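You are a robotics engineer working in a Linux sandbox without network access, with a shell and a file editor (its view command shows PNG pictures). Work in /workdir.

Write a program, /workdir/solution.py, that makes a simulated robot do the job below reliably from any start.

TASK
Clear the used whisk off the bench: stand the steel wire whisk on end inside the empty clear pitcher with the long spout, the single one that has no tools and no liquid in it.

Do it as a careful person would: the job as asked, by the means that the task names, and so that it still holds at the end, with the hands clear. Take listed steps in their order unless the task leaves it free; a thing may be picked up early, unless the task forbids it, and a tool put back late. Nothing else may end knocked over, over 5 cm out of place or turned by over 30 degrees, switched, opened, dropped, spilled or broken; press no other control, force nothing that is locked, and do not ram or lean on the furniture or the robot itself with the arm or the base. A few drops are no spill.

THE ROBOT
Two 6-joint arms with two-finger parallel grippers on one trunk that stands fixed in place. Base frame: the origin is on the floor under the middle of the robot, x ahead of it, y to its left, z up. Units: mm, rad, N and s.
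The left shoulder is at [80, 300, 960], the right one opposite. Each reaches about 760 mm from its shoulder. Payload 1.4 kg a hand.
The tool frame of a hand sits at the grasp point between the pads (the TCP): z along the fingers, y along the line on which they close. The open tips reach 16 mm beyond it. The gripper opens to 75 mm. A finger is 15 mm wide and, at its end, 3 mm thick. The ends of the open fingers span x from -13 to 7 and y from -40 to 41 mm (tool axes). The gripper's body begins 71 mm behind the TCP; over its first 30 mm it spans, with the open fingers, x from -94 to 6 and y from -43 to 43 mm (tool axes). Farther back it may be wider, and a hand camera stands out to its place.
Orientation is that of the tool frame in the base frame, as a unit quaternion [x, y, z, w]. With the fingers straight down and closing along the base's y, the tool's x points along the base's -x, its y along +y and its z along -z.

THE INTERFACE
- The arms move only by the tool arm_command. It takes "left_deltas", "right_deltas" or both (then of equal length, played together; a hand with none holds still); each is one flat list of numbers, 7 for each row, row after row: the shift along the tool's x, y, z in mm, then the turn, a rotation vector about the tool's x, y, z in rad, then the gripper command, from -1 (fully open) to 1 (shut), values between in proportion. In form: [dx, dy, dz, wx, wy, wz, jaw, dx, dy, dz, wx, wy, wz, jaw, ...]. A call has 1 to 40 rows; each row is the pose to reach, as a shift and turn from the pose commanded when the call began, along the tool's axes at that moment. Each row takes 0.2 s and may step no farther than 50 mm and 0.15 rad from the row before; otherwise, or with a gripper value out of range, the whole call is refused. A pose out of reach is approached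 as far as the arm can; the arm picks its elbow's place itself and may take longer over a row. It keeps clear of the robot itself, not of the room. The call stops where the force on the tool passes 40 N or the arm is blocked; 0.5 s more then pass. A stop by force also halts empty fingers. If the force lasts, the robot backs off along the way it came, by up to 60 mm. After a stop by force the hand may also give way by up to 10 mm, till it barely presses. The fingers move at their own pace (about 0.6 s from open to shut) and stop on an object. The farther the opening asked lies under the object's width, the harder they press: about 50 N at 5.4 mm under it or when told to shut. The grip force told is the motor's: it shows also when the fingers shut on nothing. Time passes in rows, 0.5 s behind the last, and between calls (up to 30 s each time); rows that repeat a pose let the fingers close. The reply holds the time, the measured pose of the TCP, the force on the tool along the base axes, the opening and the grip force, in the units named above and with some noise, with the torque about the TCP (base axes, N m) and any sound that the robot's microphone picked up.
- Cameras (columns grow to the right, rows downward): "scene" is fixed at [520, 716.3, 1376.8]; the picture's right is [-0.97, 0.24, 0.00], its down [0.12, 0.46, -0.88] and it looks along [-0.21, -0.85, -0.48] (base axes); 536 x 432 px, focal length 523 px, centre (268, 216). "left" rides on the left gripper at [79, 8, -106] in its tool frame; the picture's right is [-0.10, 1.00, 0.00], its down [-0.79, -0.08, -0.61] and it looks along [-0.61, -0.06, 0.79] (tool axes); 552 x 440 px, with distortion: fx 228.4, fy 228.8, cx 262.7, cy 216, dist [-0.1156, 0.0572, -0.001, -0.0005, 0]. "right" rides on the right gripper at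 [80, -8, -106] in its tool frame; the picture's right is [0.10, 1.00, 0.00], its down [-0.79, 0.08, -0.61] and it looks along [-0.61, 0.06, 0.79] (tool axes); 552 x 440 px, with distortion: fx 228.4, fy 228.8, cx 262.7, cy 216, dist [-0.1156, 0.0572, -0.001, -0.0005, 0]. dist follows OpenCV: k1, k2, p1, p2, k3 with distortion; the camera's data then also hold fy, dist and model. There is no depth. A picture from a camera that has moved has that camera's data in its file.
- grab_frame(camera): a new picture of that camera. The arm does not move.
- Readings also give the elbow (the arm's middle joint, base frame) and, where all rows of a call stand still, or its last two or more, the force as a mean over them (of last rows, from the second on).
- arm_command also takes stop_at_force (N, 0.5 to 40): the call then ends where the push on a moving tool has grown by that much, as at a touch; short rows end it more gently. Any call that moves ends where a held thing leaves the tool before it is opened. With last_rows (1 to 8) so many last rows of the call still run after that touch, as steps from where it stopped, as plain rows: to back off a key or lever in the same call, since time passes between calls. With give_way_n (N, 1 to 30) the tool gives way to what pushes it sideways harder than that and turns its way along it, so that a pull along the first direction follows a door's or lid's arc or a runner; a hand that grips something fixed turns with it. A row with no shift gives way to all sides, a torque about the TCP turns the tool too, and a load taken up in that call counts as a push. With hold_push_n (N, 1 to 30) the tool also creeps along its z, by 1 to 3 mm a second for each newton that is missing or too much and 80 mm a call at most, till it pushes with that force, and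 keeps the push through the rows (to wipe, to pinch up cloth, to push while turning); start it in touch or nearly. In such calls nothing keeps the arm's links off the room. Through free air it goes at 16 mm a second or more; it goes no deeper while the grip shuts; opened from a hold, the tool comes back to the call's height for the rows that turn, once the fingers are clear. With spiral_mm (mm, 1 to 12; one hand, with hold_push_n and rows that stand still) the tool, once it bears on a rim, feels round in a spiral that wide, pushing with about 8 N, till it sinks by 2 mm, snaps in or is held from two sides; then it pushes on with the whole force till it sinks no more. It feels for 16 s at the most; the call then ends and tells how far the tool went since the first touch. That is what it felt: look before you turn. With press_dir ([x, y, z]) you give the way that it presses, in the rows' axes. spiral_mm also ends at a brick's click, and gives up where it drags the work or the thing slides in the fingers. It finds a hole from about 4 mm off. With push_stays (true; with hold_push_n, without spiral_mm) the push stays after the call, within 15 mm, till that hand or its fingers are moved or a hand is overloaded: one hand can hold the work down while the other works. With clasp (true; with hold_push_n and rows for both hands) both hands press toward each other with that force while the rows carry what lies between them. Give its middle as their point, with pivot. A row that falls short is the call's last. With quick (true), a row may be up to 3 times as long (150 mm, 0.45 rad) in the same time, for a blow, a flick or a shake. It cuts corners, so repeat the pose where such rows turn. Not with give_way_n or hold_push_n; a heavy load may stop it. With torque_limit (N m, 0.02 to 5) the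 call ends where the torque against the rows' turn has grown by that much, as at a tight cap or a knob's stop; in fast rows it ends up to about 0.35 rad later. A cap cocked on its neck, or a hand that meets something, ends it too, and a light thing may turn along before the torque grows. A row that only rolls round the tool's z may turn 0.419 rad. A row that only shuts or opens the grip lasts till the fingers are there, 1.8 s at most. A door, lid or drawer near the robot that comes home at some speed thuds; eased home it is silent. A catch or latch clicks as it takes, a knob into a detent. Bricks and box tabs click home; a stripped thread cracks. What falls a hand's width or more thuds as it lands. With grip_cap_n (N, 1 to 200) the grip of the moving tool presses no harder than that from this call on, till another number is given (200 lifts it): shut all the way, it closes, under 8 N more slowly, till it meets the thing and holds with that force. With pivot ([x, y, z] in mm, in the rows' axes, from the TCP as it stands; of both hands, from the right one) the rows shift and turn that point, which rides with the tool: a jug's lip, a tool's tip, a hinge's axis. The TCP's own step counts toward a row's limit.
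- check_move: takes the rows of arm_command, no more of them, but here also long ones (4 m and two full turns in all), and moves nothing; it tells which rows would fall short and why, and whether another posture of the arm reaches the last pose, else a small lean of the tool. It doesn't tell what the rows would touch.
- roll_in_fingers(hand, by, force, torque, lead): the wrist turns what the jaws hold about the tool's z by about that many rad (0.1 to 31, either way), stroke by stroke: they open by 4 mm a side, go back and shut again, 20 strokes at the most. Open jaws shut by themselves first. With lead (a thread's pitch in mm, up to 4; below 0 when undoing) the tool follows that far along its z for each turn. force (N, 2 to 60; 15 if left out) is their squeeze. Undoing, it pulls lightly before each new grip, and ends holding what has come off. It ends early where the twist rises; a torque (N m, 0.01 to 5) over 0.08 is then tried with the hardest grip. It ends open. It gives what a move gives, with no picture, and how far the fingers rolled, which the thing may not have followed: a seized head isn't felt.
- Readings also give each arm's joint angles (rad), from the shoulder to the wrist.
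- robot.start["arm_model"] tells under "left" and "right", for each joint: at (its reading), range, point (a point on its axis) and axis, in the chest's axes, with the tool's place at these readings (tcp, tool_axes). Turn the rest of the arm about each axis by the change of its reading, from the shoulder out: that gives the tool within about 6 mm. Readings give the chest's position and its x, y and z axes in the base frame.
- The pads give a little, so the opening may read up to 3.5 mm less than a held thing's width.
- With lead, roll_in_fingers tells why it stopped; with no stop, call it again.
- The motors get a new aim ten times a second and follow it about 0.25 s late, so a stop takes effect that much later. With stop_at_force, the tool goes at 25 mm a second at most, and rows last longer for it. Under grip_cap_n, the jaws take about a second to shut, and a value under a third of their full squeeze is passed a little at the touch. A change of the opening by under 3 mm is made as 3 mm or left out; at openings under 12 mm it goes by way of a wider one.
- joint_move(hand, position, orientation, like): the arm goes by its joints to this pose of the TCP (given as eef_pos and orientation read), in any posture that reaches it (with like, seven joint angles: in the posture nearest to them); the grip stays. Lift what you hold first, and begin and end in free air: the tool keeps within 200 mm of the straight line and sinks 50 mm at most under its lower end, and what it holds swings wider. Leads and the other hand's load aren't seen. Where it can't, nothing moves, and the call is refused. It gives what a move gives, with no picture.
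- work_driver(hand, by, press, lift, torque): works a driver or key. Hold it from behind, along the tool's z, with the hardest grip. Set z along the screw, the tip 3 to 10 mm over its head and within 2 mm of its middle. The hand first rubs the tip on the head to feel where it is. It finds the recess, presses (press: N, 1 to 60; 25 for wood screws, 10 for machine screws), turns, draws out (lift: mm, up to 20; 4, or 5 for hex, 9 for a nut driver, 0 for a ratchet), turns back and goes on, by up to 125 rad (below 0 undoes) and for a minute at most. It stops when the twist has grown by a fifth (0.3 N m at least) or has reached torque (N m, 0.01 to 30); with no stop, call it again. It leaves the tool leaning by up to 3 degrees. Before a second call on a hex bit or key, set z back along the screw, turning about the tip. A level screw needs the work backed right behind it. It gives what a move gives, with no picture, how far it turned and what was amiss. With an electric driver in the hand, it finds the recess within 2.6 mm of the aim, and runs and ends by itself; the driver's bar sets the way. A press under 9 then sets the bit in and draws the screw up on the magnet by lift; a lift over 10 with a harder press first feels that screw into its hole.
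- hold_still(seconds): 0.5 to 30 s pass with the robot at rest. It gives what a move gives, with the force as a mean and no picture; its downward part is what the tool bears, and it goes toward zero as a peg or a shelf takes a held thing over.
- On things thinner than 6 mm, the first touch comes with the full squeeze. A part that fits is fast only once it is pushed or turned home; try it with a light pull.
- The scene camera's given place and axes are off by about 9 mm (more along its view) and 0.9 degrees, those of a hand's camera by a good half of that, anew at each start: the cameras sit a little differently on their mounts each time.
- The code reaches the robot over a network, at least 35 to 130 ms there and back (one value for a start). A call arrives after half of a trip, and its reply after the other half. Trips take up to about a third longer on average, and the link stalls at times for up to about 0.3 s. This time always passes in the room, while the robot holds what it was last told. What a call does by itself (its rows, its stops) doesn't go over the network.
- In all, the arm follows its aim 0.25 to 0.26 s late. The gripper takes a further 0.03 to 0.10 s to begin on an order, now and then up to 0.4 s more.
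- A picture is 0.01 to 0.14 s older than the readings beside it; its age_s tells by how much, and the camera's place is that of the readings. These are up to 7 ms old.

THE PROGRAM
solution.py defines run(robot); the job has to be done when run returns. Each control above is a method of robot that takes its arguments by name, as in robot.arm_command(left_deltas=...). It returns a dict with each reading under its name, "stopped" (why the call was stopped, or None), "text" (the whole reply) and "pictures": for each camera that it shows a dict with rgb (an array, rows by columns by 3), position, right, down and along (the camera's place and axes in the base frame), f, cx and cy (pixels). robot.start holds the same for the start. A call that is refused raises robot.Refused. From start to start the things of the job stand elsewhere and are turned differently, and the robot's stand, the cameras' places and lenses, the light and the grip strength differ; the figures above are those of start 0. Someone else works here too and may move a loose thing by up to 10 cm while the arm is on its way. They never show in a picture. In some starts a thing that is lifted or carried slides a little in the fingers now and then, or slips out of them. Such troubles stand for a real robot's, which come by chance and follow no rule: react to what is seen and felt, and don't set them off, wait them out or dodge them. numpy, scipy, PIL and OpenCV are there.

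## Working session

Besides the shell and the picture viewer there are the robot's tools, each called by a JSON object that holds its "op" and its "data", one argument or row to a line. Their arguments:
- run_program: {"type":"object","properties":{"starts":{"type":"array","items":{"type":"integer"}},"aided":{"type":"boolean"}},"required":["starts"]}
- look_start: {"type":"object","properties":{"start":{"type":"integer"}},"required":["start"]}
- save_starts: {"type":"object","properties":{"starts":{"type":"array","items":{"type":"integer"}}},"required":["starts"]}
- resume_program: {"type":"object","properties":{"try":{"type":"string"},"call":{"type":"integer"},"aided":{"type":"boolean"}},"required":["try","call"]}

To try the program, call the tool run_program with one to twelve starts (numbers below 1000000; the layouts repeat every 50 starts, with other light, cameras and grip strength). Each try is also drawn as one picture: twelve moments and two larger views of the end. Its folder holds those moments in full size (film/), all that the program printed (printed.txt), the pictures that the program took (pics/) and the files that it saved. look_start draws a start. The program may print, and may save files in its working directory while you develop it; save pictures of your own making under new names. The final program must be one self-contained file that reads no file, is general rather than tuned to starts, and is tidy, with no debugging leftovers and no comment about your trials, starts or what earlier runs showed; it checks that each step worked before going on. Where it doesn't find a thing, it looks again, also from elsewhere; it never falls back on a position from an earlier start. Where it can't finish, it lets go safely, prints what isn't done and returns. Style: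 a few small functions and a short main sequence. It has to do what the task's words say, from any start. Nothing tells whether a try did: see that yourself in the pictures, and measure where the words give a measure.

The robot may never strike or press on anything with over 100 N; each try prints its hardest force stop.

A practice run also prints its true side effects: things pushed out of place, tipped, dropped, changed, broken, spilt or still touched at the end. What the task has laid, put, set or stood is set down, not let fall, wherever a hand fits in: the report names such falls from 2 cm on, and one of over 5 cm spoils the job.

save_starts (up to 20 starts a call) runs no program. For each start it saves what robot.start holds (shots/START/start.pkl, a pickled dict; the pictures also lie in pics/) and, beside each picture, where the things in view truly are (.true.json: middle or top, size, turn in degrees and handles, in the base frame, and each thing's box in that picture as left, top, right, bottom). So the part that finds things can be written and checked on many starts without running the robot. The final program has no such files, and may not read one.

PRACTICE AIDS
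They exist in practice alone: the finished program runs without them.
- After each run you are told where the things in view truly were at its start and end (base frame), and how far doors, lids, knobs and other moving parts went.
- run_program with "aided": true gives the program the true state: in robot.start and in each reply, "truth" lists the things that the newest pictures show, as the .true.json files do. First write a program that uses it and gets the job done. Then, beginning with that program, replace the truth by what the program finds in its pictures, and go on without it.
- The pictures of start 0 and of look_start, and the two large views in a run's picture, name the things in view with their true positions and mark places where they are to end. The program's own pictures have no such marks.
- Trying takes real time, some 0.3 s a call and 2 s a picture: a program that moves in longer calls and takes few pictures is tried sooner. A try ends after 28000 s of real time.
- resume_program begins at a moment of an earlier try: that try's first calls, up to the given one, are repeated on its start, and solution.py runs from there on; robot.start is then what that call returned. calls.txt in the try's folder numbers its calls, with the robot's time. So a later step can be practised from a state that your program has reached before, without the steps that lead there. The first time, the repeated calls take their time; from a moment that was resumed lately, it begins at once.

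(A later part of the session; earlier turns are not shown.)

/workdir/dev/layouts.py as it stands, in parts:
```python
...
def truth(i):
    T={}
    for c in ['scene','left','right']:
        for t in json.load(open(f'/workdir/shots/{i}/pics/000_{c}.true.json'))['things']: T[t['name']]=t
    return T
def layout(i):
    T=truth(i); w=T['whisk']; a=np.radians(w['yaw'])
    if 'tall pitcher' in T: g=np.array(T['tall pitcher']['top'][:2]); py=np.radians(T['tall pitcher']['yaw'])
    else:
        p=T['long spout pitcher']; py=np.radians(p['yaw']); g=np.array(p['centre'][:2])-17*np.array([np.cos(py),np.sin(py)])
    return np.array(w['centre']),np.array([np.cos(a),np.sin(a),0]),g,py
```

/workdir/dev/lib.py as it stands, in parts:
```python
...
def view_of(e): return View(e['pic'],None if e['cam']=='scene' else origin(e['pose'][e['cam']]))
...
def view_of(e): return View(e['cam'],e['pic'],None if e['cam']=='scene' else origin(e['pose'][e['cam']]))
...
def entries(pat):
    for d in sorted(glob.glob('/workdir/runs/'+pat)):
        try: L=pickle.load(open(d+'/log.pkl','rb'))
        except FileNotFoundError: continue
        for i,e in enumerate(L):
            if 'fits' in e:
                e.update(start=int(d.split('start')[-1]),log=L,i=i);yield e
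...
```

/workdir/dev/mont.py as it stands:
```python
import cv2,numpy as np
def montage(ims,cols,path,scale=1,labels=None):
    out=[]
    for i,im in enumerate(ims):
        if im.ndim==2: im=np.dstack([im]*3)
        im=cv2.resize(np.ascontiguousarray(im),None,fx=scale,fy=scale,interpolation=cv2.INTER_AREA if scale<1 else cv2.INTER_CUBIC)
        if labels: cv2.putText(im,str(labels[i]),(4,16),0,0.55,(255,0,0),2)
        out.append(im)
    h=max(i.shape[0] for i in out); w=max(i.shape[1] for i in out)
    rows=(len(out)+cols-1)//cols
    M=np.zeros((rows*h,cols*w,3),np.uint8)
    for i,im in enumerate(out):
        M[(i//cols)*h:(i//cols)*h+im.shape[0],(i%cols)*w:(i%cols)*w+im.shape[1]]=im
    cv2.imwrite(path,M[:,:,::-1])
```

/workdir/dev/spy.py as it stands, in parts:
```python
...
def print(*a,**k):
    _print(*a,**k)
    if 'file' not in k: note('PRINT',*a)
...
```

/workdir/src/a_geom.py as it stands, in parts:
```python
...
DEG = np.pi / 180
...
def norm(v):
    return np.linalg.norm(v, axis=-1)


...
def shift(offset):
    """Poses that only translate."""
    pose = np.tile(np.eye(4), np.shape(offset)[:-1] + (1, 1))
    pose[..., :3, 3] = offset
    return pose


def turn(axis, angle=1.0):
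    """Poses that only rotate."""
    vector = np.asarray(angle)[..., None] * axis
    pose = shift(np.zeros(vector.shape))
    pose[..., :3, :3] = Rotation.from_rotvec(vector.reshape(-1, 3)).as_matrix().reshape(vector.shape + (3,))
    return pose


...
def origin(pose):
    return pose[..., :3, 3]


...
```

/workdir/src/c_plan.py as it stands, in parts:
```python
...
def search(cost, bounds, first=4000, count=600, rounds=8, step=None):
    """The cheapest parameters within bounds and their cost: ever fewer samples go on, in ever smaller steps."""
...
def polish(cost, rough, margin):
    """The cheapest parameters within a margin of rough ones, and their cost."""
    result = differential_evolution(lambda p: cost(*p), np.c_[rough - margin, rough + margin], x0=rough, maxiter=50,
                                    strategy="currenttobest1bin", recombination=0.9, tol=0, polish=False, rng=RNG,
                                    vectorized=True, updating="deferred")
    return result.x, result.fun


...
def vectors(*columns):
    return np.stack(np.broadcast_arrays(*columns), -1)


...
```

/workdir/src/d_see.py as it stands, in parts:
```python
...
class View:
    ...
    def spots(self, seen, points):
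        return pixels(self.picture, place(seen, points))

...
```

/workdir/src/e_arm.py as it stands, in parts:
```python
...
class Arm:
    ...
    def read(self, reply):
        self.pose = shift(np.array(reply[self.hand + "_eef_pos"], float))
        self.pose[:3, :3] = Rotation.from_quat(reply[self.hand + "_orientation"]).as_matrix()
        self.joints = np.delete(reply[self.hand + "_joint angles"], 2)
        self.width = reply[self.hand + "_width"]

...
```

View /workdir/view/a.png

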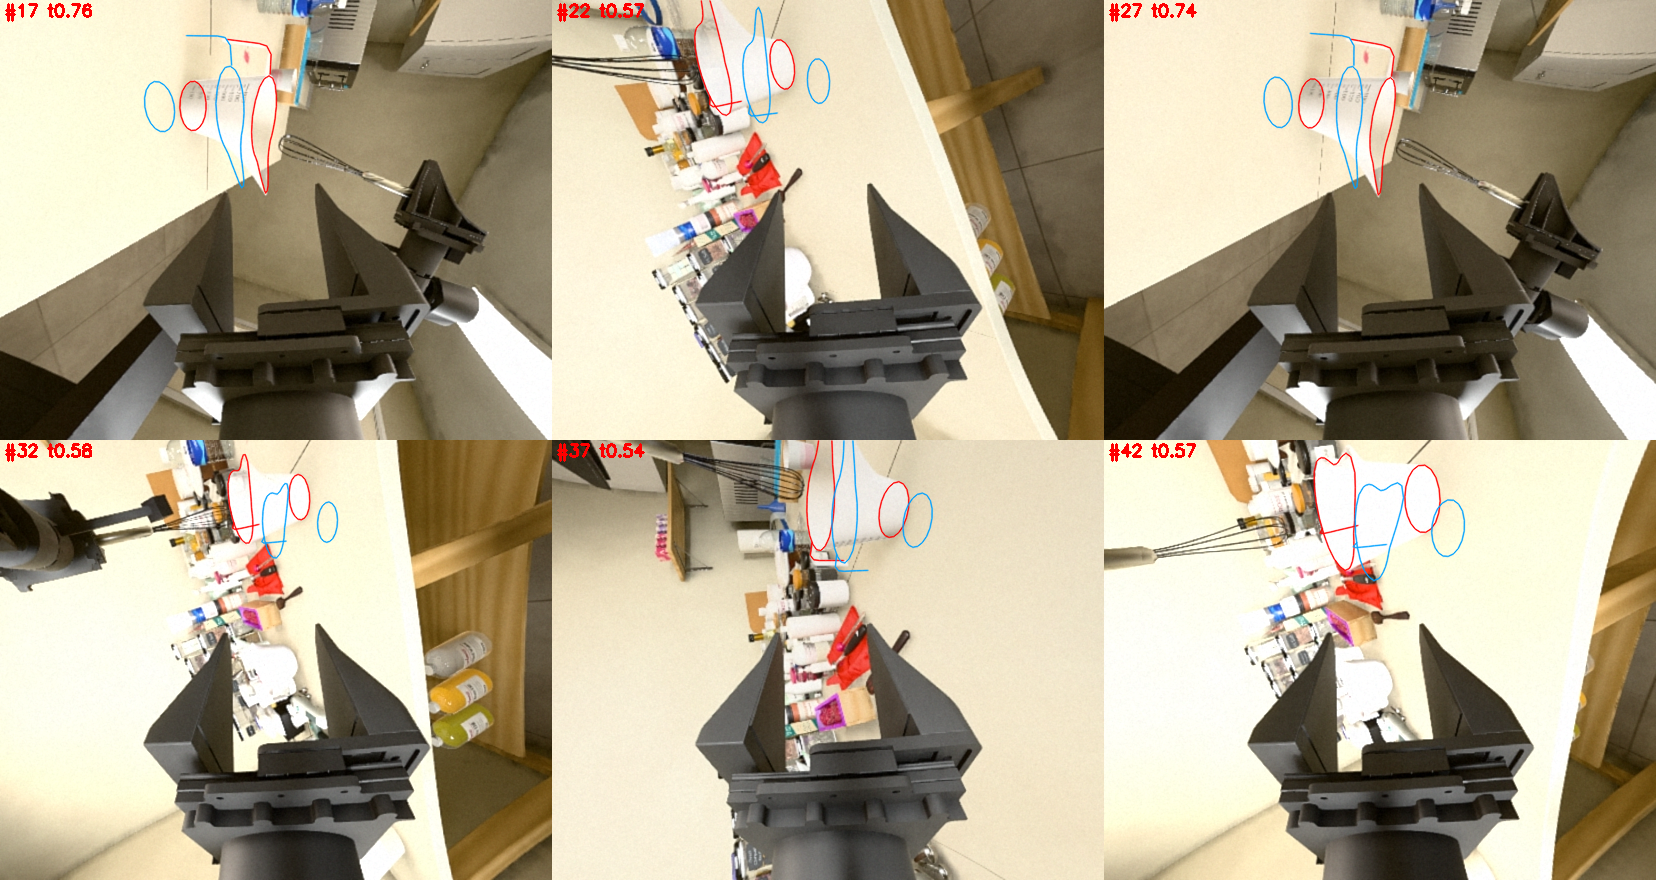

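```bash
cd /workdir && awk '$1+0>194 && $1+0<345 || /search plan_(lay|pick)/' runs/022_start306/trace.txt | cut -c1-170 | head -100; ls runs | sed 's/_start.*//' | uniq -c | tr '\n' ' '; cat dev/layouts.py | head -40
```

```text
  search plan_pick 3.67 [ 0.44 -0.27 -1.  ]
  search plan_pick 16408.16 [-0.73 -0.73  0.73]
  search plan_pick 3.67 [ 0.44 -0.27 -0.4 ]
  search plan_pick 5.50 [ 0.25 -0.38 -0.45]
194.1 go_exactly<watch_hover<line_up r [ 633. -238. 1298.] F [-8.  0. -5.] w 9.6  ([642.0, -263.0, 1193.0], 177.0) [-17.   9.   0.] [ 672. -254.]
194.9 go_exactly<watch_hover<line_up r [ 636. -234. 1300.] F [-6. -0. -5.] w 9.6  ([646.0, -260.0, 1194.0], 177.0) [-17.   9.  -0.] [ 672. -254.]
199.7 travel<park<park<lay_down<step_back l [ 293.  250. 1142.] F [ 1. -2.  2.] w 55.1  ([646.0, -259.0, 1195.0], 177.0)  [ 672. -254.]
  search plan_lay 15.31 [-40.8    2.55  -2.71]
206.1 travel<lay_down<step_back r [596.   2. 960.] F [7. 2. 3.] w 9.6  ([675.0, -60.0, 991.0], 152.0) [-10.   5.   1.] [ 672. -254.]
207.1 go_exactly<move_in<lay_down<step_back r [608.  19. 922.] F [-12.  -8.   2.] w 9.6  ([687.0, -42.0, 954.0], 153.0) [-10.   6.   1.] [ 672. -254.]
207.9 go_exactly<move_in<lay_down<step_back r [613.  23. 922.] F [-9. -5. -0.] w 9.6  ([693.0, -39.0, 955.0], 153.0) [-11.   5.   0.] [ 672. -254.]
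208.7 go_exactly<move_in<lay_down<step_back r [614.  24. 922.] F [6. 4. 4.] w 9.6  ([693.0, -39.0, 956.0], 153.0) [-11.   6.   1.] [ 672. -254.]
209.5 touch_down<lay_down<step_back r [614.  23. 921.] F [5. 3. 6.] w 9.6  ([693.0, -39.0, 956.0], 153.0) [-11.   6.   1.] [ 672. -254.]
210.3 touch_down<lay_down<step_back r [615.  23. 921.] F [-11.  -7.   0.] w 9.6  ([693.0, -39.0, 956.0], 153.0) [-11.   6.   1.] [ 672. -254.]
212.9 set_jaw<let_go<lay_down<step_back r [620.  34. 933.] F [-6. -3.  0.] w 54.9  ([714.0, 3.0, 912.0], 163.0)  [ 672. -254.]
214.3 move_out<lay_down<step_back r [596.   7. 943.] F [-5. -4. -3.] w 55.1  ([714.0, 3.0, 912.0], 163.0)  [ 672. -254.]
218.5 travel<park<park r [ 292. -246. 1142.] F [2. 2. 2.] w 55.1  ([714.0, 3.0, 912.0], 163.0)  [ 672. -254.]
228.3 travel<look_near<locate<survey l [ 547.   48. 1127.] F [-8.  7. -7.] w 55.1  ([714.0, 3.0, 912.0], 163.0)  [ 672. -254.]
229.5 set_jaw<look_near<locate<survey l [ 548.   48. 1127.] F [-4.  4. -4.] w 55.1  ([714.0, 3.0, 912.0], 163.0)  [ 672. -254.]
233.3 travel<park<park<look_near<locate<survey l [ 293.  250. 1141.] F [ 3. -2.  6.] w 55.1  ([714.0, 3.0, 912.0], 163.0)  [ 672. -254.]
236.2 travel<look_near<locate<survey r [ 594. -113. 1119.] F [-10.  -6.  -6.] w 55.1  ([714.0, 3.0, 912.0], 163.0)  [ 672. -254.]
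237.4 set_jaw<look_near<locate<survey r [ 594. -112. 1120.] F [-5. -3. -4.] w 55.1  ([714.0, 3.0, 912.0], 163.0)  [ 672. -254.]
  search plan_pick 10930.03 [ 0.62  0.01 -0.99]
  search plan_pick 12.70 [ 0.73 -0.49 -1.  ]
  search plan_pick 12.70 [ 0.73 -0.49 -0.13]
242.7 travel<go_over<aim_at_handle<pick_up r [625.  -4. 975.] F [-3. -3. -1.] w 60.1  ([714.0, 3.0, 912.0], 163.0)  [ 672. -254.]
244.1 go_exactly<aim_at_handle<pick_up r [616.  22. 975.] F [-13.  -9.  -4.] w 60.1  ([714.0, 3.0, 912.0], 163.0)  [ 672. -254.]
244.8 go_exactly<aim_at_handle<pick_up r [616.  22. 974.] F [-2. -3.  1.] w 60.1  ([714.0, 3.0, 912.0], 163.0)  [ 672. -254.]
246.2 go_exactly<aim_at_handle<pick_up r [596.  20. 957.] F [12.  8.  2.] w 60.1  ([714.0, 3.0, 912.0], 163.0)  [ 672. -254.]
247.0 go_exactly<aim_at_handle<pick_up r [596.  22. 972.] F [-5. -4. -3.] w 60.1  ([714.0, 3.0, 912.0], 163.0)  [ 672. -254.]
248.3 go_exactly<aim_at_handle<pick_up r [588.  18. 963.] F [10.  6.  1.] w 60.1  ([714.0, 3.0, 912.0], 163.0)  [ 672. -254.]
249.2 go_exactly<aim_at_handle<pick_up r [586.  20. 966.] F [ 4.  0. -2.] w 60.1  ([714.0, 3.0, 912.0], 163.0)  [ 672. -254.]
250.0 go_exactly<aim_at_handle<pick_up r [588.  22. 977.] F [-1. -2. -3.] w 60.1  ([714.0, 3.0, 912.0], 163.0)  [ 672. -254.]
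251.2 go_exactly<move_in<pick_up r [619.  26. 951.] F [-6. -3. -2.] w 60.1  ([714.0, 3.0, 912.0], 163.0)  [ 672. -254.]
252.0 go_exactly<move_in<pick_up r [622.  28. 951.] F [-9. -4. -1.] w 60.1  ([714.0, 3.0, 912.0], 163.0)  [ 672. -254.]
252.8 go_exactly<move_in<pick_up r [622.  27. 948.] F [2. 2. 2.] w 60.1  ([714.0, 3.0, 912.0], 163.0)  [ 672. -254.]
253.6 touch_down<close_on_bench<pick_up r [622.  26. 939.] F [2. 2. 2.] w 60.1  ([714.0, 3.0, 912.0], 163.0)  [ 672. -254.]
254.6 touch_down<close_on_bench<pick_up r [623.  27. 936.] F [8. 6. 4.] w 60.1  ([714.0, 3.0, 912.0], 163.0)  [ 672. -254.]
255.4 touch_down<close_on_bench<pick_up r [623.  27. 935.] F [7. 5. 5.] w 60.1  ([714.0, 3.0, 912.0], 163.0)  [ 672. -254.]
256.2 touch_down<close_on_bench<pick_up r [623.  27. 935.] F [-2. -1. -0.] w 60.1  ([714.0, 3.0, 912.0], 163.0)  [ 672. -254.]
258.4 set_jaw<close_on_bench<pick_up r [622.  26. 932.] F [3. 2. 1.] w 45.0  ([714.0, 3.0, 912.0], 163.0)  [ 672. -254.]
259.2 touch_down<close_on_bench<pick_up r [623.  26. 932.] F [6. 3. 5.] w 45.0  ([714.0, 3.0, 912.0], 163.0)  [ 672. -254.]
260.1 touch_down<close_on_bench<pick_up r [623.  26. 931.] F [-4. -2.  4.] w 45.0  ([714.0, 3.0, 912.0], 163.0)  [ 672. -254.]
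260.9 touch_down<close_on_bench<pick_up r [623.  27. 932.] F [-4. -2.  1.] w 45.0  ([714.0, 3.0, 912.0], 163.0)  [ 672. -254.]
262.7 set_jaw<close_on_bench<pick_up r [623.  26. 931.] F [1. 1. 1.] w 33.0  ([714.0, 3.0, 912.0], 163.0)  [ 672. -254.]
263.5 touch_down<close_on_bench<pick_up r [622.  26. 929.] F [-2. -0.  4.] w 33.0  ([714.0, 3.0, 912.0], 163.0)  [ 672. -254.]
264.3 touch_down<close_on_bench<pick_up r [623.  27. 929.] F [6. 4. 6.] w 33.0  ([714.0, 3.0, 912.0], 163.0)  [ 672. -254.]
265.1 touch_down<close_on_bench<pick_up r [623.  26. 929.] F [-3. -1.  1.] w 33.0  ([714.0, 3.0, 912.0], 163.0)  [ 672. -254.]
267.4 set_jaw<close_on_bench<pick_up r [624.  26. 926.] F [-6. -3. -1.] w 20.8  ([714.0, 3.0, 912.0], 163.0)  [ 672. -254.]
268.2 touch_down<close_on_bench<pick_up r [624.  27. 926.] F [0. 1. 3.] w 20.8  ([714.0, 3.0, 912.0], 163.0)  [ 672. -254.]
269.0 touch_down<close_on_bench<pick_up r [624.  26. 927.] F [-5. -3. -0.] w 20.8  ([714.0, 3.0, 912.0], 163.0)  [ 672. -254.]
270.8 set_jaw<close_on_bench<pick_up r [625.  27. 927.] F [3. 2. 3.] w 13.8  ([715.0, 4.0, 912.0], 163.0)  [ 672. -254.]
271.8 pick_up r [621.  24. 967.] F [-7. -3. -2.] w 13.8  ([711.0, 2.0, 951.0], 163.0) [-13.   1. -46.] [ 672. -254.]
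272.8 move_out<pick_up r [583.  22. 972.] F [12.  8.  3.] w 13.8  ([674.0, -3.0, 953.0], 163.0) [-13.  -1. -48.] [ 672. -254.]
277.8 travel<hand_over r [ 624.   44. 1031.] F [7. 3. 1.] w 13.8  ([712.0, 58.0, 992.0], -180.0) [-11.  -5. -50.] [ 672. -254.]
283.1 travel<hand_over l [ 566.  123. 1037.] F [-5.  0.  1.] w 72.3  ([711.0, 57.0, 990.0], -180.0)  [ 672. -254.]
283.9 go_exactly<move_in<sight_handle<hand_over l [ 565.  121. 1033.] F [ 0. -0.  4.] w 72.3  ([711.0, 57.0, 990.0], -180.0)  [ 672. -254.]
284.8 go_exactly<move_in<sight_handle<hand_over l [ 564.  119. 1023.] F [ 0. -0.  2.] w 72.3  ([711.0, 57.0, 990.0], -180.0)  [ 672. -254.]
286.2 go_exactly<move_in<sight_handle<hand_over l [ 583.  120. 1042.] F [-4. -0. -1.] w 72.3  ([711.0, 57.0, 990.0], -180.0)  [ 672. -254.]
287.0 go_exactly<move_in<sight_handle<hand_over l [ 586.  119. 1047.] F [-1.  0. -3.] w 72.3  ([711.0, 57.0, 990.0], -180.0)  [ 672. -254.]
287.8 go_exactly<move_in<sight_handle<hand_over l [ 585.  117. 1052.] F [ 2.  1. -2.] w 72.3  ([711.0, 57.0, 990.0], -180.0)  [ 672. -254.]
289.1 go_exactly<move_in<sight_handle<hand_over l [ 587.   97. 1050.] F [-4.  2.  1.] w 72.3  ([712.0, 57.0, 990.0], -180.0)  [ 672. -254.]
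289.9 go_exactly<move_in<sight_handle<hand_over l [ 590.   96. 1042.] F [-8.  1.  2.] w 72.3  ([712.0, 57.0, 990.0], -180.0)  [ 672. -254.]
290.7 go_exactly<move_in<sight_handle<hand_over l [ 590.   95. 1043.] F [-3.  1. -0.] w 72.3  ([712.0, 57.0, 989.0], -180.0)  [ 672. -254.]
292.1 go_exactly<move_in<hand_over l [ 600.   56. 1055.] F [-9. -1.  2.] w 72.3  ([712.0, 57.0, 989.0], -180.0)  [ 672. -254.]
292.9 go_exactly<move_in<hand_over l [ 600.   53. 1052.] F [-2. -0.  2.] w 72.3  ([712.0, 57.0, 989.0], -180.0)  [ 672. -254.]
299.6 set_jaw<hand_over l [ 598.   52. 1043.] F [-5. -0. -0.] w 27.0  ([714.0, 58.0, 996.0], -180.0)  [ 672. -254.]
301.2 set_jaw<hand_over l [ 598.   52. 1045.] F [-4.  0.  0.] w 71.8  ([714.0, 58.0, 996.0], -180.0)  [ 672. -254.]
302.0 go_exactly<move_in<hand_over l [ 599.   41. 1044.] F [ 1.  2. -2.] w 71.8  ([714.0, 58.0, 996.0], -180.0)  [ 672. -254.]
302.8 go_exactly<move_in<hand_over l [ 601.   39. 1046.] F [ 0.  1. -2.] w 71.8  ([714.0, 58.0, 995.0], -180.0)  [ 672. -254.]
303.6 go_exactly<move_in<hand_over l [ 601.   39. 1051.] F [ 0.  2. -3.] w 71.8  ([714.0, 58.0, 995.0], -180.0)  [ 672. -254.]
310.3 set_jaw<hand_over l [ 602.   39. 1052.] F [ 3.  0. -3.] w 31.7  ([715.0, 59.0, 1000.0], -179.0)  [ 672. -254.]
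312.1 set_jaw<hand_over l [ 602.   39. 1052.] F [ 2.  0. -2.] w 71.5  ([714.0, 58.0, 997.0], -179.0)  [ 672. -254.]
313.5 move_out<step_back l [ 569.  119. 1030.] F [ 5. -0. -2.] w 71.5  ([714.0, 58.0, 997.0], -179.0)  [ 672. -254.]
319.2 travel<park<park<lay_down<step_back l [ 291.  251. 1136.] F [-0.  0. -3.] w 71.5  ([714.0, 58.0, 996.0], -179.0)  [ 672. -254.]
  search plan_lay 8.59 [-44.19   3.41   0.48]
324.4 travel<lay_down<step_back r [615. -64. 980.] F [-12.  -6.  -5.] w 13.8  ([705.0, -38.0, 960.0], -163.0) [-13.   7. -47.] [ 672. -254.]
325.4 go_exactly<move_in<lay_down<step_back r [645. -54. 944.] F [-9. -3. -1.] w 13.8  ([733.0, -28.0, 920.0], -163.0) [-16.  10. -45.] [ 672. -254.]
326.2 go_exactly<move_in<lay_down<step_back r [647. -58. 945.] F [-3. -1.  0.] w 13.8  ([736.0, -32.0, 925.0], -163.0) [-13.   8. -46.] [ 672. -254.]
327.1 touch_down<lay_down<step_back r [649. -57. 927.] F [ 6.  4. -1.] w 13.8  ([737.0, -31.0, 912.0], -163.0) [ -7.   6. -46.] [ 672. -254.]
327.9 touch_down<lay_down<step_back r [648. -57. 927.] F [8. 4. 2.] w 13.8  ([737.0, -31.0, 913.0], -163.0) [ -6.   5. -47.] [ 672. -254.]
328.9 touch_down<lay_down<step_back r [648. -56. 927.] F [11.  6.  3.] w 13.8  ([737.0, -31.0, 912.0], -163.0) [ -8.   6. -47.] [ 672. -254.]
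329.8 touch_down<lay_down<step_back r [651. -56. 927.] F [13.  6.  4.] w 13.8  ([741.0, -30.0, 912.0], -163.0) [ -9.   6. -47.] [ 672. -254.]
330.6 touch_down<lay_down<step_back r [652. -56. 926.] F [8. 3. 4.] w 13.8  ([741.0, -29.0, 912.0], -163.0) [ -9.   7. -47.] [ 672. -254.]
331.4 touch_down<lay_down<step_back r [651. -56. 926.] F [-6. -2. -2.] w 13.8  ([741.0, -29.0, 912.0], -163.0) [ -9.   7. -47.] [ 672. -254.]
334.6 set_jaw<let_go<lay_down<step_back r [649. -57. 924.] F [-1. -1.  1.] w 55.4  ([740.0, -28.0, 912.0], -161.0)  [ 672. -254.]
335.8 move_out<lay_down<step_back r [621. -65. 972.] F [9. 3. 2.] w 55.4  ([740.0, -28.0, 912.0], -161.0)  [ 672. -254.]
338.6 travel<park<park r [ 290. -249. 1142.] F [2. 0. 5.] w 55.4  ([740.0, -28.0, 912.0], -161.0)  [ 672. -254.]
  search plan_pick 21.64 [ 0.73  0.69 -0.28]
  search plan_pick 10930.66 [ 0.71 -0.01 -0.04]
  search plan_pick 21.64 [ 0.73  0.69 -0.98]
  search plan_pick 21.77 [ 0.73  0.69 -1.  ]
  search plan_pick 10930.63 [ 0.71 -0.   -0.56]
  search plan_pick 21.77 [ 0.73  0.69 -0.07]
  search plan_pick 23.66 [ 0.73  0.73 -0.12]
  search plan_pick 10930.80 [ 0.73 -0.02 -0.88]
  search plan_pick 23.66 [ 0.73  0.73 -0.99]
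  search plan_pick 1703.89 [0.58 0.73 0.04]
  search plan_pick 10930.60 [ 0.69  0.04 -0.74]
  search plan_pick 1704.00 [0.58 0.73 0.36]
      1 004       2 005       3 006       6 007      12 008       2 009       2 010      10 011       6 012      12 013       1 014       8 015      12 016       8 017      12 018       6 019       4 020      12 021       1 022 import json,numpy as np
def truth(i):
    T={}
    for c in ['scene','left','right']:
        for t in json.load(open(f'/workdir/shots/{i}/pics/000_{c}.true.json'))['things']: T[t['name']]=t
    return T
def layout(i):
    T=truth(i); w=T['whisk']; a=np.radians(w['yaw'])
    if 'tall pitcher' in T: g=np.array(T['tall pitcher']['top'][:2]); py=np.radians(T['tall pitcher']['yaw'])
    else:
        p=T['long spout pitcher']; py=np.radians(p['yaw']); g=np.array(p['centre'][:2])-17*np.array([np.cos(py),np.sin(py)])
    return np.array(w['centre']),np.array([np.cos(a),np.sin(a),0]),g,py
```

```bash
cd /workdir && awk '$1+0>199 && $1+0<214' runs/022_start306/texts.txt | cut -c1-900; python - <<'EOF'
exec(open('/workdir/dev/lib.py').read())
rows=[]
for i in range(50):
    c,h,g,py=layout(i);T=truth(i)
    ref=[(n,np.round(t.get('centre',t.get('top'))[:2]).astype(int).tolist()) for n,t in T.items() if n in('batter jug','colour cup','black spatula','infrared thermometer')]
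    print(i,c[:2],round(np.degrees(np.arctan2(h[1],h[0]))),g.round(),round(py/DEG),ref)
EOF
```

```text
199.7 clock: 199.7 | left_eef_pos: [293.4, 249.9, 1142.3] | left_orientation: [0.126, 0.952, -0.034, 0.277] | left_contact_force: [0.9, -2.5, 2.5] | left_ft_torque: [0.0, -0.06, 0.05] | left_width: 55.1 | left_gripper_force: 0.1 | left_joint angles: [0.202, -0.276, 0.0, 1.426, 1.426, 1.543, -0.052] | left_elbow: [9.0, 310.0, 1214.0] | right_eef_pos: [636.3, -234.0, 1300.1] | right_orientation: [-0.241, 0.555, 0.169, 0.778] | right_contact_force: [-5.1, 0.3, -3.4] | right_ft_torque: [0.08, -0.03, 0.07] | right_width: 9.6 | right_gripper_force: 51.2 | right_joint angles: [-0.063, 0.389, 0.0, 1.15, -0.314, 0.913, 0.021] | right_elbow: [180.0, -307.8, 1204.0] | left joints allow a turn about the tool's z of: [2.094, -2.269] | chest position: [0.0, 0.0, 960.2] | chest axes: [[1.0, 0.0, 0.0], [0.0, 1.0, 0.0], [0.0, 0.0, 1.0]]
206.1 clock: 206.1 | left_eef_pos: [293.3, 250.1, 1142.0] | left_orientation: [0.125, 0.952, -0.034, 0.276] | left_contact_force: [1.9, -1.3, 2.5] | left_ft_torque: [0.01, -0.04, 0.05] | left_width: 55.1 | left_gripper_force: 0.2 | left_joint angles: [0.201, -0.276, 0.0, 1.428, 1.426, 1.543, -0.052] | left_elbow: [9.0, 310.0, 1214.0] | right_eef_pos: [595.7, 2.2, 960.1] | right_orientation: [0.932, -0.26, 0.096, -0.236] | right_contact_force: [6.6, 2.3, 2.9] | right_ft_torque: [0.09, 0.05, -0.04] | right_width: 9.6 | right_gripper_force: 51.2 | right_joint angles: [0.527, 0.981, 0.0, 0.586, 1.091, 1.384, -2.025] | right_elbow: [266.9, -180.1, 1107.0] | right joints allow a turn about the tool's z of: [0.175, 0.0] | chest position: [0.0, 0.0, 960.2] | chest axes: [[1.0, 0.0, 0.0], [0.0, 1.0, 0.0], [0.0, 0.0, 1.0]]
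207.1 clock: 207.1 | left_eef_pos: [293.3, 250.1, 1142.0] | left_orientation: [0.125, 0.952, -0.034, 0.276] | left_contact_force: [1.5, -1.9, 2.0] | left_ft_torque: [0.02, -0.02, 0.05] | left_width: 55.1 | left_gripper_force: 0.0 | left_joint angles: [0.201, -0.276, 0.0, 1.428, 1.426, 1.543, -0.052] | left_elbow: [9.0, 310.0, 1214.0] | right_eef_pos: [607.5, 19.2, 921.6] | right_orientation: [0.933, -0.254, 0.096, -0.234] | right_contact_force: [-11.7, -8.2, 2.4] | right_ft_torque: [0.09, 0.04, 0.07] | right_width: 9.6 | right_gripper_force: 51.2 | right_joint angles: [0.543, 1.112, 0.0, 0.489, 1.059, 1.393, -2.021] | right_elbow: [280.0, -166.8, 1077.0] | right joints allow a turn about the tool's z of: [0.0, 0.0] | chest position: [0.0, 0.0, 960.2] | chest axes: [[1.0, 0.0, 0.0], [0.0, 1.0, 0.0], [0.0, 0.0, 1.0]]
207.9 clock: 207.9 | left_eef_pos: [293.3, 250.1, 1141.9] | left_orientation: [0.125, 0.952, -0.034, 0.276] | left_contact_force: [1.2, -2.1, 2.6] | left_ft_torque: [0.02, -0.02, 0.08] | left_width: 55.1 | left_gripper_force: 0.1 | left_joint angles: [0.201, -0.276, 0.0, 1.428, 1.426, 1.543, -0.052] | left_elbow: [9.0, 310.0, 1214.0] | right_eef_pos: [613.4, 22.8, 921.6] | right_orientation: [0.931, -0.253, 0.103, -0.241] | right_contact_force: [-8.9, -5.2, -0.3] | right_ft_torque: [0.11, 0.0, 0.04] | right_width: 9.6 | right_gripper_force: 50.4 | right_joint angles: [0.543, 1.143, 0.0, 0.438, 1.058, 1.391, -2.023] | right_elbow: [282.9, -166.0, 1069.0] | right joints allow a turn about the tool's z of: [0.0, 0.0] | chest position: [0.0, 0.0, 960.2] | chest axes: [[1.0, 0.0, 0.0], [0.0, 1.0, 0.0], [0.0, 0.0, 1.0]]
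208.7 clock: 208.7 | left_eef_pos: [293.3, 250.2, 1141.9] | left_orientation: [0.125, 0.952, -0.034, 0.276] | left_contact_force: [1.7, -2.0, 2.4] | left_ft_torque: [0.0, 0.0, 0.03] | left_width: 55.1 | left_gripper_force: 0.0 | left_joint angles: [0.201, -0.276, 0.0, 1.428, 1.426, 1.543, -0.052] | left_elbow: [9.0, 310.0, 1214.0] | right_eef_pos: [614.5, 23.5, 921.8] | right_orientation: [0.929, -0.252, 0.109, -0.247] | right_contact_force: [6.5, 4.0, 4.5] | right_ft_torque: [0.02, 0.14, 0.02] | right_width: 9.6 | right_gripper_force: 50.9 | right_joint angles: [0.543, 1.1, 0.0, 0.532, 0.988, 1.393, -2.023] | right_elbow: [278.9, -167.7, 1079.9] | right joints allow a turn about the tool's z of: [0.175, 0.0] | chest position: [-0.1, 0.0, 960.2] | chest axes: [[1.0, 0.0, 0.0001], [0.0, 1.0, 0.0], [-0.0001, 0.0, 1.0]]
209.5 clock: 209.5 | left_eef_pos: [293.2, 250.2, 1141.9] | left_orientation: [0.125, 0.952, -0.034, 0.276] | left_contact_force: [1.8, -1.7, 3.9] | left_ft_torque: [0.02, -0.02, 0.02] | left_width: 55.1 | left_gripper_force: 0.1 | left_joint angles: [0.201, -0.276, 0.0, 1.428, 1.426, 1.543, -0.052] | left_elbow: [9.0, 310.0, 1214.0] | right_eef_pos: [614.4, 23.3, 921.4] | right_orientation: [0.928, -0.251, 0.112, -0.25] | right_contact_force: [4.8, 2.6, 6.4] | right_ft_torque: [0.02, 0.13, 0.02] | right_width: 9.6 | right_gripper_force: 50.9 | right_joint angles: [0.543, 1.077, 0.0, 0.581, 0.955, 1.393, -2.023] | right_elbow: [276.2, -170.0, 1085.0] | right joints allow a turn about the tool's z of: [0.175, 0.0] | chest position: [-0.1, 0.0, 960.2] | chest axes: [[1.0, 0.0, 0.0001], [0.0, 1.0, 0.0], [-0.0001, 0.0, 1.0]]
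210.3 clock: 210.3 | left_eef_pos: [293.2, 250.2, 1141.8] | left_orientation: [0.125, 0.952, -0.034, 0.276] | left_contact_force: [1.4, -1.7, 2.5] | left_ft_torque: [0.02, -0.05, 0.04] | left_width: 55.1 | left_gripper_force: 0.0 | left_joint angles: [0.201, -0.276, 0.0, 1.428, 1.426, 1.543, -0.052] | left_elbow: [9.0, 310.0, 1214.0] | right_eef_pos: [614.6, 23.0, 921.4] | right_orientation: [0.929, -0.252, 0.11, -0.248] | right_contact_force: [-10.6, -6.7, 0.1] | right_ft_torque: [0.09, 0.03, 0.04] | right_width: 9.6 | right_gripper_force: 50.8 | right_joint angles: [0.543, 1.087, 0.0, 0.56, 0.97, 1.393, -2.023] | right_elbow: [277.2, -168.8, 1083.1] | right joints allow a turn about the tool's z of: [0.175, 0.0] | chest position: [0.0, 0.0, 960.2] | chest axes: [[1.0, 0.0, 0.0], [0.0, 1.0, 0.0], [0.0, 0.0, 1.0]]
212.9 clock: 212.9 | left_eef_pos: [293.2, 250.3, 1141.8] | left_orientation: [0.125, 0.952, -0.034, 0.276] | left_contact_force: [1.5, -2.0, 3.2] | left_mean force: [1.33, -1.38, 2.71] | left_ft_torque: [0.01, -0.04, 0.02] | left_width: 55.1 | left_gripper_force: 0.1 | left_joint angles: [0.201, -0.276, 0.0, 1.428, 1.428, 1.543, -0.052] | left_elbow: [9.0, 310.0, 1214.0] | right_eef_pos: [619.8, 33.6, 933.4] | right_orientation: [0.924, -0.24, 0.124, -0.27] | right_contact_force: [-6.4, -3.4, 0.5] | right_mean force: [-4.93, -2.52, 1.07] | right_ft_torque: [0.1, -0.06, -0.01] | right_width: 54.9 | right_gripper_force: 0.1 | right_joint angles: [0.55, 1.093, 0.0, 0.531, 0.942, 1.382, -2.028] | right_elbow: [277.0, -167.0, 1081.0] | right joints allow a turn about the tool's z of: [0.175, 0.0] | chest position: [0.0, 0.0, 960.2] | chest axes: [[1.0, 0.0, 0.0], [0.0, 1.0, 0.0], [0.0, 0.0, 
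0 [501. 196.] -75 [ 493. -110.] 100 [('colour cup', [650, -510])]
1 [603. 113.] -169 [ 617. -296.] 16 [('batter jug', [615, 670])]
2 [474. 155.] 154 [522. -95.] 41 [('colour cup', [650, -560])]
3 [549. 247.] 45 [560. -50.] 0 [('colour cup', [650, -560])]
4 [580. 166.] -15 [ 560. -100.] 0 []
5 [475. 115.] 52 [ 560. -250.] 0 [('batter jug', [465, 620]), ('infrared thermometer', [710, 390])]
6 [587. 281.] 100 [ 672. -254.] -173 [('batter jug', [615, 670])]
7 [455. 177.] 166 [560.   0.] 0 [('colour cup', [650, -510]), ('black spatula', [709, 147])]
8 [558. 346.] -2 [568. -59.] -99 [('colour cup', [650, -460]), ('black spatula', [709, 197])]
9 [462. 160.] -81 [560. -50.] 0 []
10 [431. 197.] 126 [560. -50.] 0 []
11 [405. 204.] -82 [558. -18.] 68 [('colour cup', [650, -460]), ('black spatula', [709, 197])]
12 [549.  51.] -16 [ 460. -152.] -142 [('batter jug', [465, 620]), ('infrared thermometer', [710, 390])]
13 [493. 397.] 45 [437. -51.] 160 [('colour cup', [650, -510]), ('batter jug', [465, 870])]
14 [466. 156.] 37 [ 542. -209.] -13 []
15 [508. 225.] -74 [456. -34.] -57 [('colour cup', [650, -560])]
16 [572.  93.] -109 [ 618. -205.] 140 []
17 [562. 212.] 132 [ 635. -269.] 14 [('batter jug', [615, 670])]
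18 [556. 248.] 55 [529. -70.] -165 []
19 [474. 248.] -139 [515. -22.] -121 [('colour cup', [650, -510])]
20 [522.  29.] -86 [ 710. -100.] 0 []
21 [456. 230.] 56 [ 543. -259.] 105 []
22 [563. 326.] 90 [553. -48.] 78 [('colour cup', [650, -460]), ('black spatula', [709, 197])]
23 [507. 145.] 117 [ 560. -250.] 0 [('batter jug', [465, 620]), ('infrared thermometer', [710, 390])]
24 [674. 203.] 76 [ 635. -209.] 141 []
25 [446. 294.] 179 [560. -50.] 0 [('colour cup', [650, -560])]
26 [449. 410.] 114 [459.  55.] 56 [('colour cup', [650, -510]), ('batter jug', [465, 870])]
27 [512. 255.] 114 [ 521. -283.] -48 []
28 [514. 224.] -59 [ 566. -191.] -97 [('colour cup', [650, -560])]
29 [520. 364.] 0 [560.   0.] 0 [('colour cup', [650, -510]), ('batter jug', [465, 870])]
30 [408.  90.] -90 [522.  75.] 96 [('colour cup', [650, -560])]
31 [402. 105.] -79 [560. -50.] 0 [('colour cup', [650, -560])]
32 [560. 103.] -87 [ 523. -233.] -144 [('colour cup', [650, -610])]
33 [478. 211.] 105 [461. -97.] 169 [('colour cup', [650, -560])]
34 [483. 216.] 161 [516. -76.] -53 [('colour cup', [700, -510])]
35 [463.  27.] 94 [ 560. -250.] 0 [('batter jug', [465, 620]), ('infrared thermometer', [710, 390])]
36 [521. 316.] 138 [ 476. -100.] -107 []
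37 [468.  14.] -97 [610. -50.] 0 []
38 [591.  90.] 35 [ 562. -270.] -149 [('batter jug', [465, 620]), ('infrared thermometer', [710, 390])]
39 [427. 112.] -169 [560. -50.] 0 [('colour cup', [650, -560])]
40 [563. 437.] 77 [610. -50.] 0 [('batter jug', [515, 820])]
41 [436.  32.] -142 [ 560. -250.] 0 [('batter jug', [465, 620]), ('infrared thermometer', [710, 390])]
42 [384. 198.] 107 [524. -75.] -165 [('colour cup', [650, -560])]
43 [406. 158.] -141 [560. -50.] 0 [('colour cup', [650, -560])]
44 [618. 151.] -67 [ 593. -190.] -161 []
45 [537. 282.] -78 [520. -92.] 6 [('colour cup', [650, -510])]
46 [525.  80.] -95 [ 689. -139.] 40 []
47 [382. 339.] 86 [560.   0.] 0 [('colour cup', [650, -510])]
48 [473. 202.] 176 [ 533. -161.] 166 [('colour cup', [650, -560])]
49 [469. 100.] -177 [ 496. -119.] -131 []
```

```bash
cd /workdir && cat > dev/reg.py <<'EOF'
exec(open('/workdir/dev/lib.py').read())
def refit6(guess, along, sightings, slack, tilt, first=8000):
    def poses(x, y, z, *angles):
        return guess @ shift(vectors(x, y, z + along)) @ turn(vectors(*angles)) @ shift(-along * Z)
    def cost(sharp, *parameters):
        return (0.01 * norm(vectors(*parameters) / doubt) ** 2
                - sum(match(frame @ poses(*parameters), sharp) for match, frame in sightings))
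    doubt = np.r_[slack * np.ones(3), tilt, tilt, tilt]
    rough, _ = search(lambda *p: cost(False, *p), np.c_[-3 * doubt, 3 * doubt], first, 1500, 10, doubt / 6)
    found, price = polish(lambda *p: cost(True, *p), rough, doubt*0.5)
    return poses(*found), -price, found
out=[]
for pat in sys.argv[2:]:
  for e in entries(pat):
    if not e['tag'].startswith('watch_hover<line_up'): continue
    old=[f for f in e['fits'] if f[0]=='pitcher']
    if not old: continue
    v=view_of(e);old=old[0];res=[]
    for first in (8000,8000,30000,30000):
        t0=time.process_time()
        P,m,f=refit6(e['pitcher'],70,[(v.pitcher_match,inv(v.camera))],40,v.doubt*1.25,first)
        res.append((inv(v.camera)@P,m,f,time.process_time()-t0))
    best=max(res,key=lambda r:r[1]);mouth=np.array([[0,0,160.]])
    d=lambda s:norm(v.spots(s,mouth)-v.spots(best[0],mouth))[0]*norm(origin(best[0]))/e['pic']['f']
    print(e['start'],e['i'],e['cam'],'old %.2f d%.0f |'%(old[2],d(old[1])),' '.join('%.2f d%.0f'%(r[1],d(r[0])) for r in res),best[2][:3].round(),(best[2][3:]/DEG).round(),'%.1fs'%res[-1][3],flush=True)
EOF
(python dev/reg.py x '022_*' '017_*' '019_*' '020_*' > view/reg1.txt &  python dev/reg.py x '018_*' '016_*' > view/reg2.txt; wait); cat view/reg1.txt view/reg2.txt | grep -v scene
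```

```text
306 17 left old 0.28 d53 | 0.71 d0 0.71 d0 0.71 d1 0.71 d1 [27. 26. 52.] [4. 5. 3.] 0.7s
306 22 left old 0.24 d46 | 0.51 d0 0.51 d0 0.51 d0 0.51 d3 [31. 37. 66.] [ 7.  3. -0.] 0.5s
306 27 left old 0.29 d51 | 0.69 d0 0.69 d0 0.69 d0 0.69 d0 [26. 25. 52.] [4. 5. 3.] 0.6s
306 32 left old 0.28 d18 | 0.45 d4 0.50 d1 0.50 d0 0.50 d0 [43. 48. 67.] [ 7.  2. -1.] 0.6s
306 37 left old 0.35 d3 | 0.50 d0 0.50 d0 0.50 d0 0.50 d0 [35. 23. 39.] [ 4.  5. -2.] 0.6s
306 42 left old 0.21 d45 | 0.50 d0 0.50 d1 0.51 d0 0.51 d0 [43. 36. 52.] [ 8.  3. -0.] 0.6s
106 20 left old 0.54 d6 | 0.71 d0 0.71 d0 0.71 d0 0.71 d0 [-8. -9. 56.] [ 6.  4. -2.] 0.5s
106 44 left old 0.56 d5 | 0.72 d1 0.72 d0 0.72 d0 0.72 d0 [-11.  -9.  56.] [ 5.  4. -2.] 0.5s
106 49 left old 0.28 d21 | 0.60 d0 0.60 d0 0.60 d0 0.60 d0 [ 5.  6. 67.] [ 7.  3. -1.] 0.5s
116 13 left old 0.37 d24 | 0.64 d0 0.64 d0 0.64 d0 0.64 d0 [ 5. 35. 48.] [ 5.  5. -1.] 0.5s
116 18 left old 0.44 d7 | 0.73 d0 0.73 d0 0.73 d0 0.73 d0 [17. 25. 37.] [ 1.  4. -3.] 0.5s
120 20 left old 0.51 d3 | 0.62 d0 0.62 d0 0.62 d0 0.62 d0 [  4. -10.  26.] [-3. -4.  0.] 0.5s
126 31 left old 0.27 d3 | 0.44 d0 0.44 d0 0.44 d0 0.44 d0 [-21.   9. -21.] [ 4.  4. -4.] 0.5s
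126 36 left old 0.26 d5 | 0.42 d0 0.42 d0 0.42 d0 0.42 d0 [ 24.  12. -43.] [ 5. -0. -1.] 0.5s
126 41 left old 0.34 d11 | 0.61 d0 0.61 d0 0.61 d0 0.61 d0 [ 28.   5. -37.] [ 4. -4. -2.] 0.5s
126 46 left old 0.47 d1 | 0.56 d0 0.56 d0 0.56 d0 0.56 d0 [-23. -14.  -7.] [ 1.  4. -0.] 0.5s
128 12 left old 0.76 d1 | 0.80 d0 0.79 d0 0.79 d0 0.80 d0 [22. -5. 23.] [ 3. -3. -2.] 0.6s
33 12 left old 0.26 d155 | 0.26 d0 0.26 d0 0.24 d8 0.26 d0 [-6.  5. 11.] [3. 3. 3.] 0.4s
33 17 left old 0.48 d2 | 0.48 d0 0.48 d0 0.48 d0 0.48 d0 [1. 9. 2.] [ 0. -0.  1.] 0.5s
33 22 left old 0.41 d5 | 0.44 d0 0.44 d0 0.44 d0 0.44 d0 [ 1. 12. -1.] [-3. -0. -3.] 0.5s
38 20 left old 0.51 d2 | 0.65 d0 0.65 d0 0.65 d0 0.65 d0 [-7. -5. 28.] [4. 1. 1.] 0.5s
42 17 left old 0.40 d2 | 0.49 d0 0.49 d0 0.49 d0 0.49 d0 [-25.  22.  23.] [ 2.  5. -1.] 0.6s
42 22 left old 0.46 d5 | 0.58 d0 0.58 d0 0.58 d0 0.58 d0 [-8.  0. 29.] [3. 1. 2.] 0.5s
200 19 left old 0.41 d8 | 0.42 d8 0.42 d9 0.42 d8 0.42 d0 [ 12.   6. -22.] [ 1. -2.  8.] 0.5s
202 27 left old 0.60 d1 | 0.61 d0 0.61 d0 0.61 d0 0.61 d0 [12.  2.  1.] [-1.  0. -2.] 0.5s
203 14 left old 0.49 d0 | 0.41 d0 0.41 d0 0.41 d0 0.41 d0 [-45. -99.   3.] [-1.  0.  1.] 0.5s
203 19 left old 0.53 d3 | 0.65 d0 0.65 d0 0.65 d0 0.65 d0 [  8.   5. -14.] [ 2.  0. -1.] 0.5s
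203 24 left old 0.71 d4 | 0.86 d0 0.86 d0 0.86 d0 0.86 d0 [  2.   9. -14.] [ 1.  1. -4.] 0.5s
203 29 left old 0.49 d2 | 0.61 d0 0.61 d0 0.61 d0 0.61 d0 [ 10.   5. -13.] [ 3.  0. -1.] 0.5s
203 34 left old 0.61 d9 | 0.86 d0 0.86 d0 0.86 d0 0.86 d0 [  9.   2. -15.] [-0.  0. -4.] 0.5s
203 39 left old 0.75 d1 | 0.79 d0 0.79 d0 0.79 d0 0.79 d0 [ 2.  6. -8.] [ 1.  1. -2.] 0.6s
204 15 left old 0.52 d5 | 0.61 d0 0.61 d0 0.61 d0 0.61 d0 [-12.  -8.  23.] [-1. -3.  2.] 0.6s
204 20 left old 0.83 d1 | 0.85 d1 0.85 d0 0.85 d1 0.85 d0 [ -6. -13.   8.] [ 0. -4.  1.] 0.5s
205 27 left old 0.67 d2 | 0.77 d0 0.77 d0 0.77 d0 0.77 d0 [ 12.  17. -13.] [-1.  3. -1.] 0.5s
208 15 left old 0.66 d2 | 0.74 d0 0.74 d0 0.74 d0 0.74 d0 [11. -1. 16.] [ 3. -1. -0.] 0.6s
208 20 left old 0.53 d4 | 0.55 d0 0.55 d0 0.55 d0 0.55 d1 [ 7. -1. 20.] [ 3. -2. -2.] 0.5s
203 20 left old 0.54 d1 | 0.55 d0 0.55 d0 0.55 d0 0.55 d0 [ 8. -9.  4.] [-1. -0. -1.] 0.5s
203 25 left old 0.58 d2 | 0.71 d0 0.71 d0 0.71 d0 0.71 d0 [ 15.   4. -13.] [ 3.  0. -0.] 0.6s
207 14 left old 0.62 d3 | 0.75 d0 0.75 d0 0.75 d0 0.75 d0 [ -2. -23. -12.] [ 1. -1. -3.] 0.7s
207 19 left old 0.79 d2 | 0.82 d0 0.82 d0 0.82 d0 0.82 d0 [ 10. -16.   4.] [-1. -2. -3.] 0.6s
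210 14 left old 0.59 d3 | 0.66 d0 0.66 d0 0.66 d0 0.66 d0 [ -3. -11.  -4.] [ 2. -2. -3.] 0.6s
253 15 left old 0.41 d15 | 0.70 d0 0.70 d0 0.70 d0 0.70 d0 [ -1.   9. -25.] [ 1. -0. -2.] 0.5s
253 20 left old 0.63 d6 | 0.76 d0 0.76 d0 0.76 d0 0.76 d0 [ 0. -5. -8.] [-1. -0. -2.] 0.6s
201 12 left old 0.76 d2 | 0.83 d0 0.83 d0 0.83 d0 0.83 d0 [ -5. -14.  22.] [-4. -1. -4.] 0.7s
206 13 left old 0.25 d48 | 0.68 d1 0.69 d1 0.69 d0 0.69 d0 [38.  5. 55.] [ 5.  5. -3.] 0.5s
206 18 left old 0.29 d11 | 0.55 d0 0.55 d0 0.55 d0 0.55 d0 [37.  1. 62.] [ 7.  3. -2.] 0.6s
206 23 left old 0.37 d10 | 0.73 d1 0.73 d0 0.73 d0 0.73 d0 [44. -6. 46.] [ 5.  5. -0.] 0.6s
209 12 left old 0.59 d4 | 0.78 d0 0.78 d0 0.78 d0 0.78 d0 [ -4.   6. -17.] [ 3. -0. -3.] 0.6s
213 18 left old 0.52 d5 | 0.60 d0 0.60 d0 0.60 d0 0.60 d0 [-3. -6. 13.] [-1.  1.  0.] 0.5s
215 12 left old 0.69 d2 | 0.73 d0 0.73 d0 0.73 d0 0.73 d0 [-11.   9.   0.] [-4. -1.  3.] 0.5s
215 17 left old 0.54 d6 | 0.80 d0 0.80 d0 0.80 d0 0.80 d0 [-19.  -3. -13.] [-5.  1. -1.] 0.5s
220 28 left old 0.41 d7 | 0.60 d0 0.60 d0 0.60 d0 0.60 d0 [  4. -24.  39.] [-3. -4. -0.] 0.6s
226 13 left old 0.39 d15 | 0.71 d0 0.71 d0 0.71 d0 0.71 d0 [ 15.  19. -39.] [ 5.  1. -2.] 0.5s
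230 13 left old 0.52 d7 | 0.65 d0 0.65 d0 0.65 d0 0.65 d0 [  4.  11. -22.] [ 3. -2. -1.] 0.6s
237 12 left old 0.68 d1 | 0.68 d0 0.68 d0 0.68 d0 0.68 d0 [ -6. -11.   6.] [-1. -2.  1.] 0.6s
240 14 left old 0.57 d2 | 0.61 d0 0.61 d1 0.61 d0 0.61 d0 [  3. -26.  16.] [-2. -1.  1.] 0.5s
244 12 left old 0.60 d4 | 0.69 d0 0.69 d0 0.69 d0 0.69 d0 [-12.  -3. -15.] [-1.  1. -1.] 0.5s
246 13 left old 0.47 d8 | 0.70 d0 0.70 d0 0.70 d0 0.70 d0 [ 20.  23. -31.] [ 4. -2. -4.] 0.6s
```

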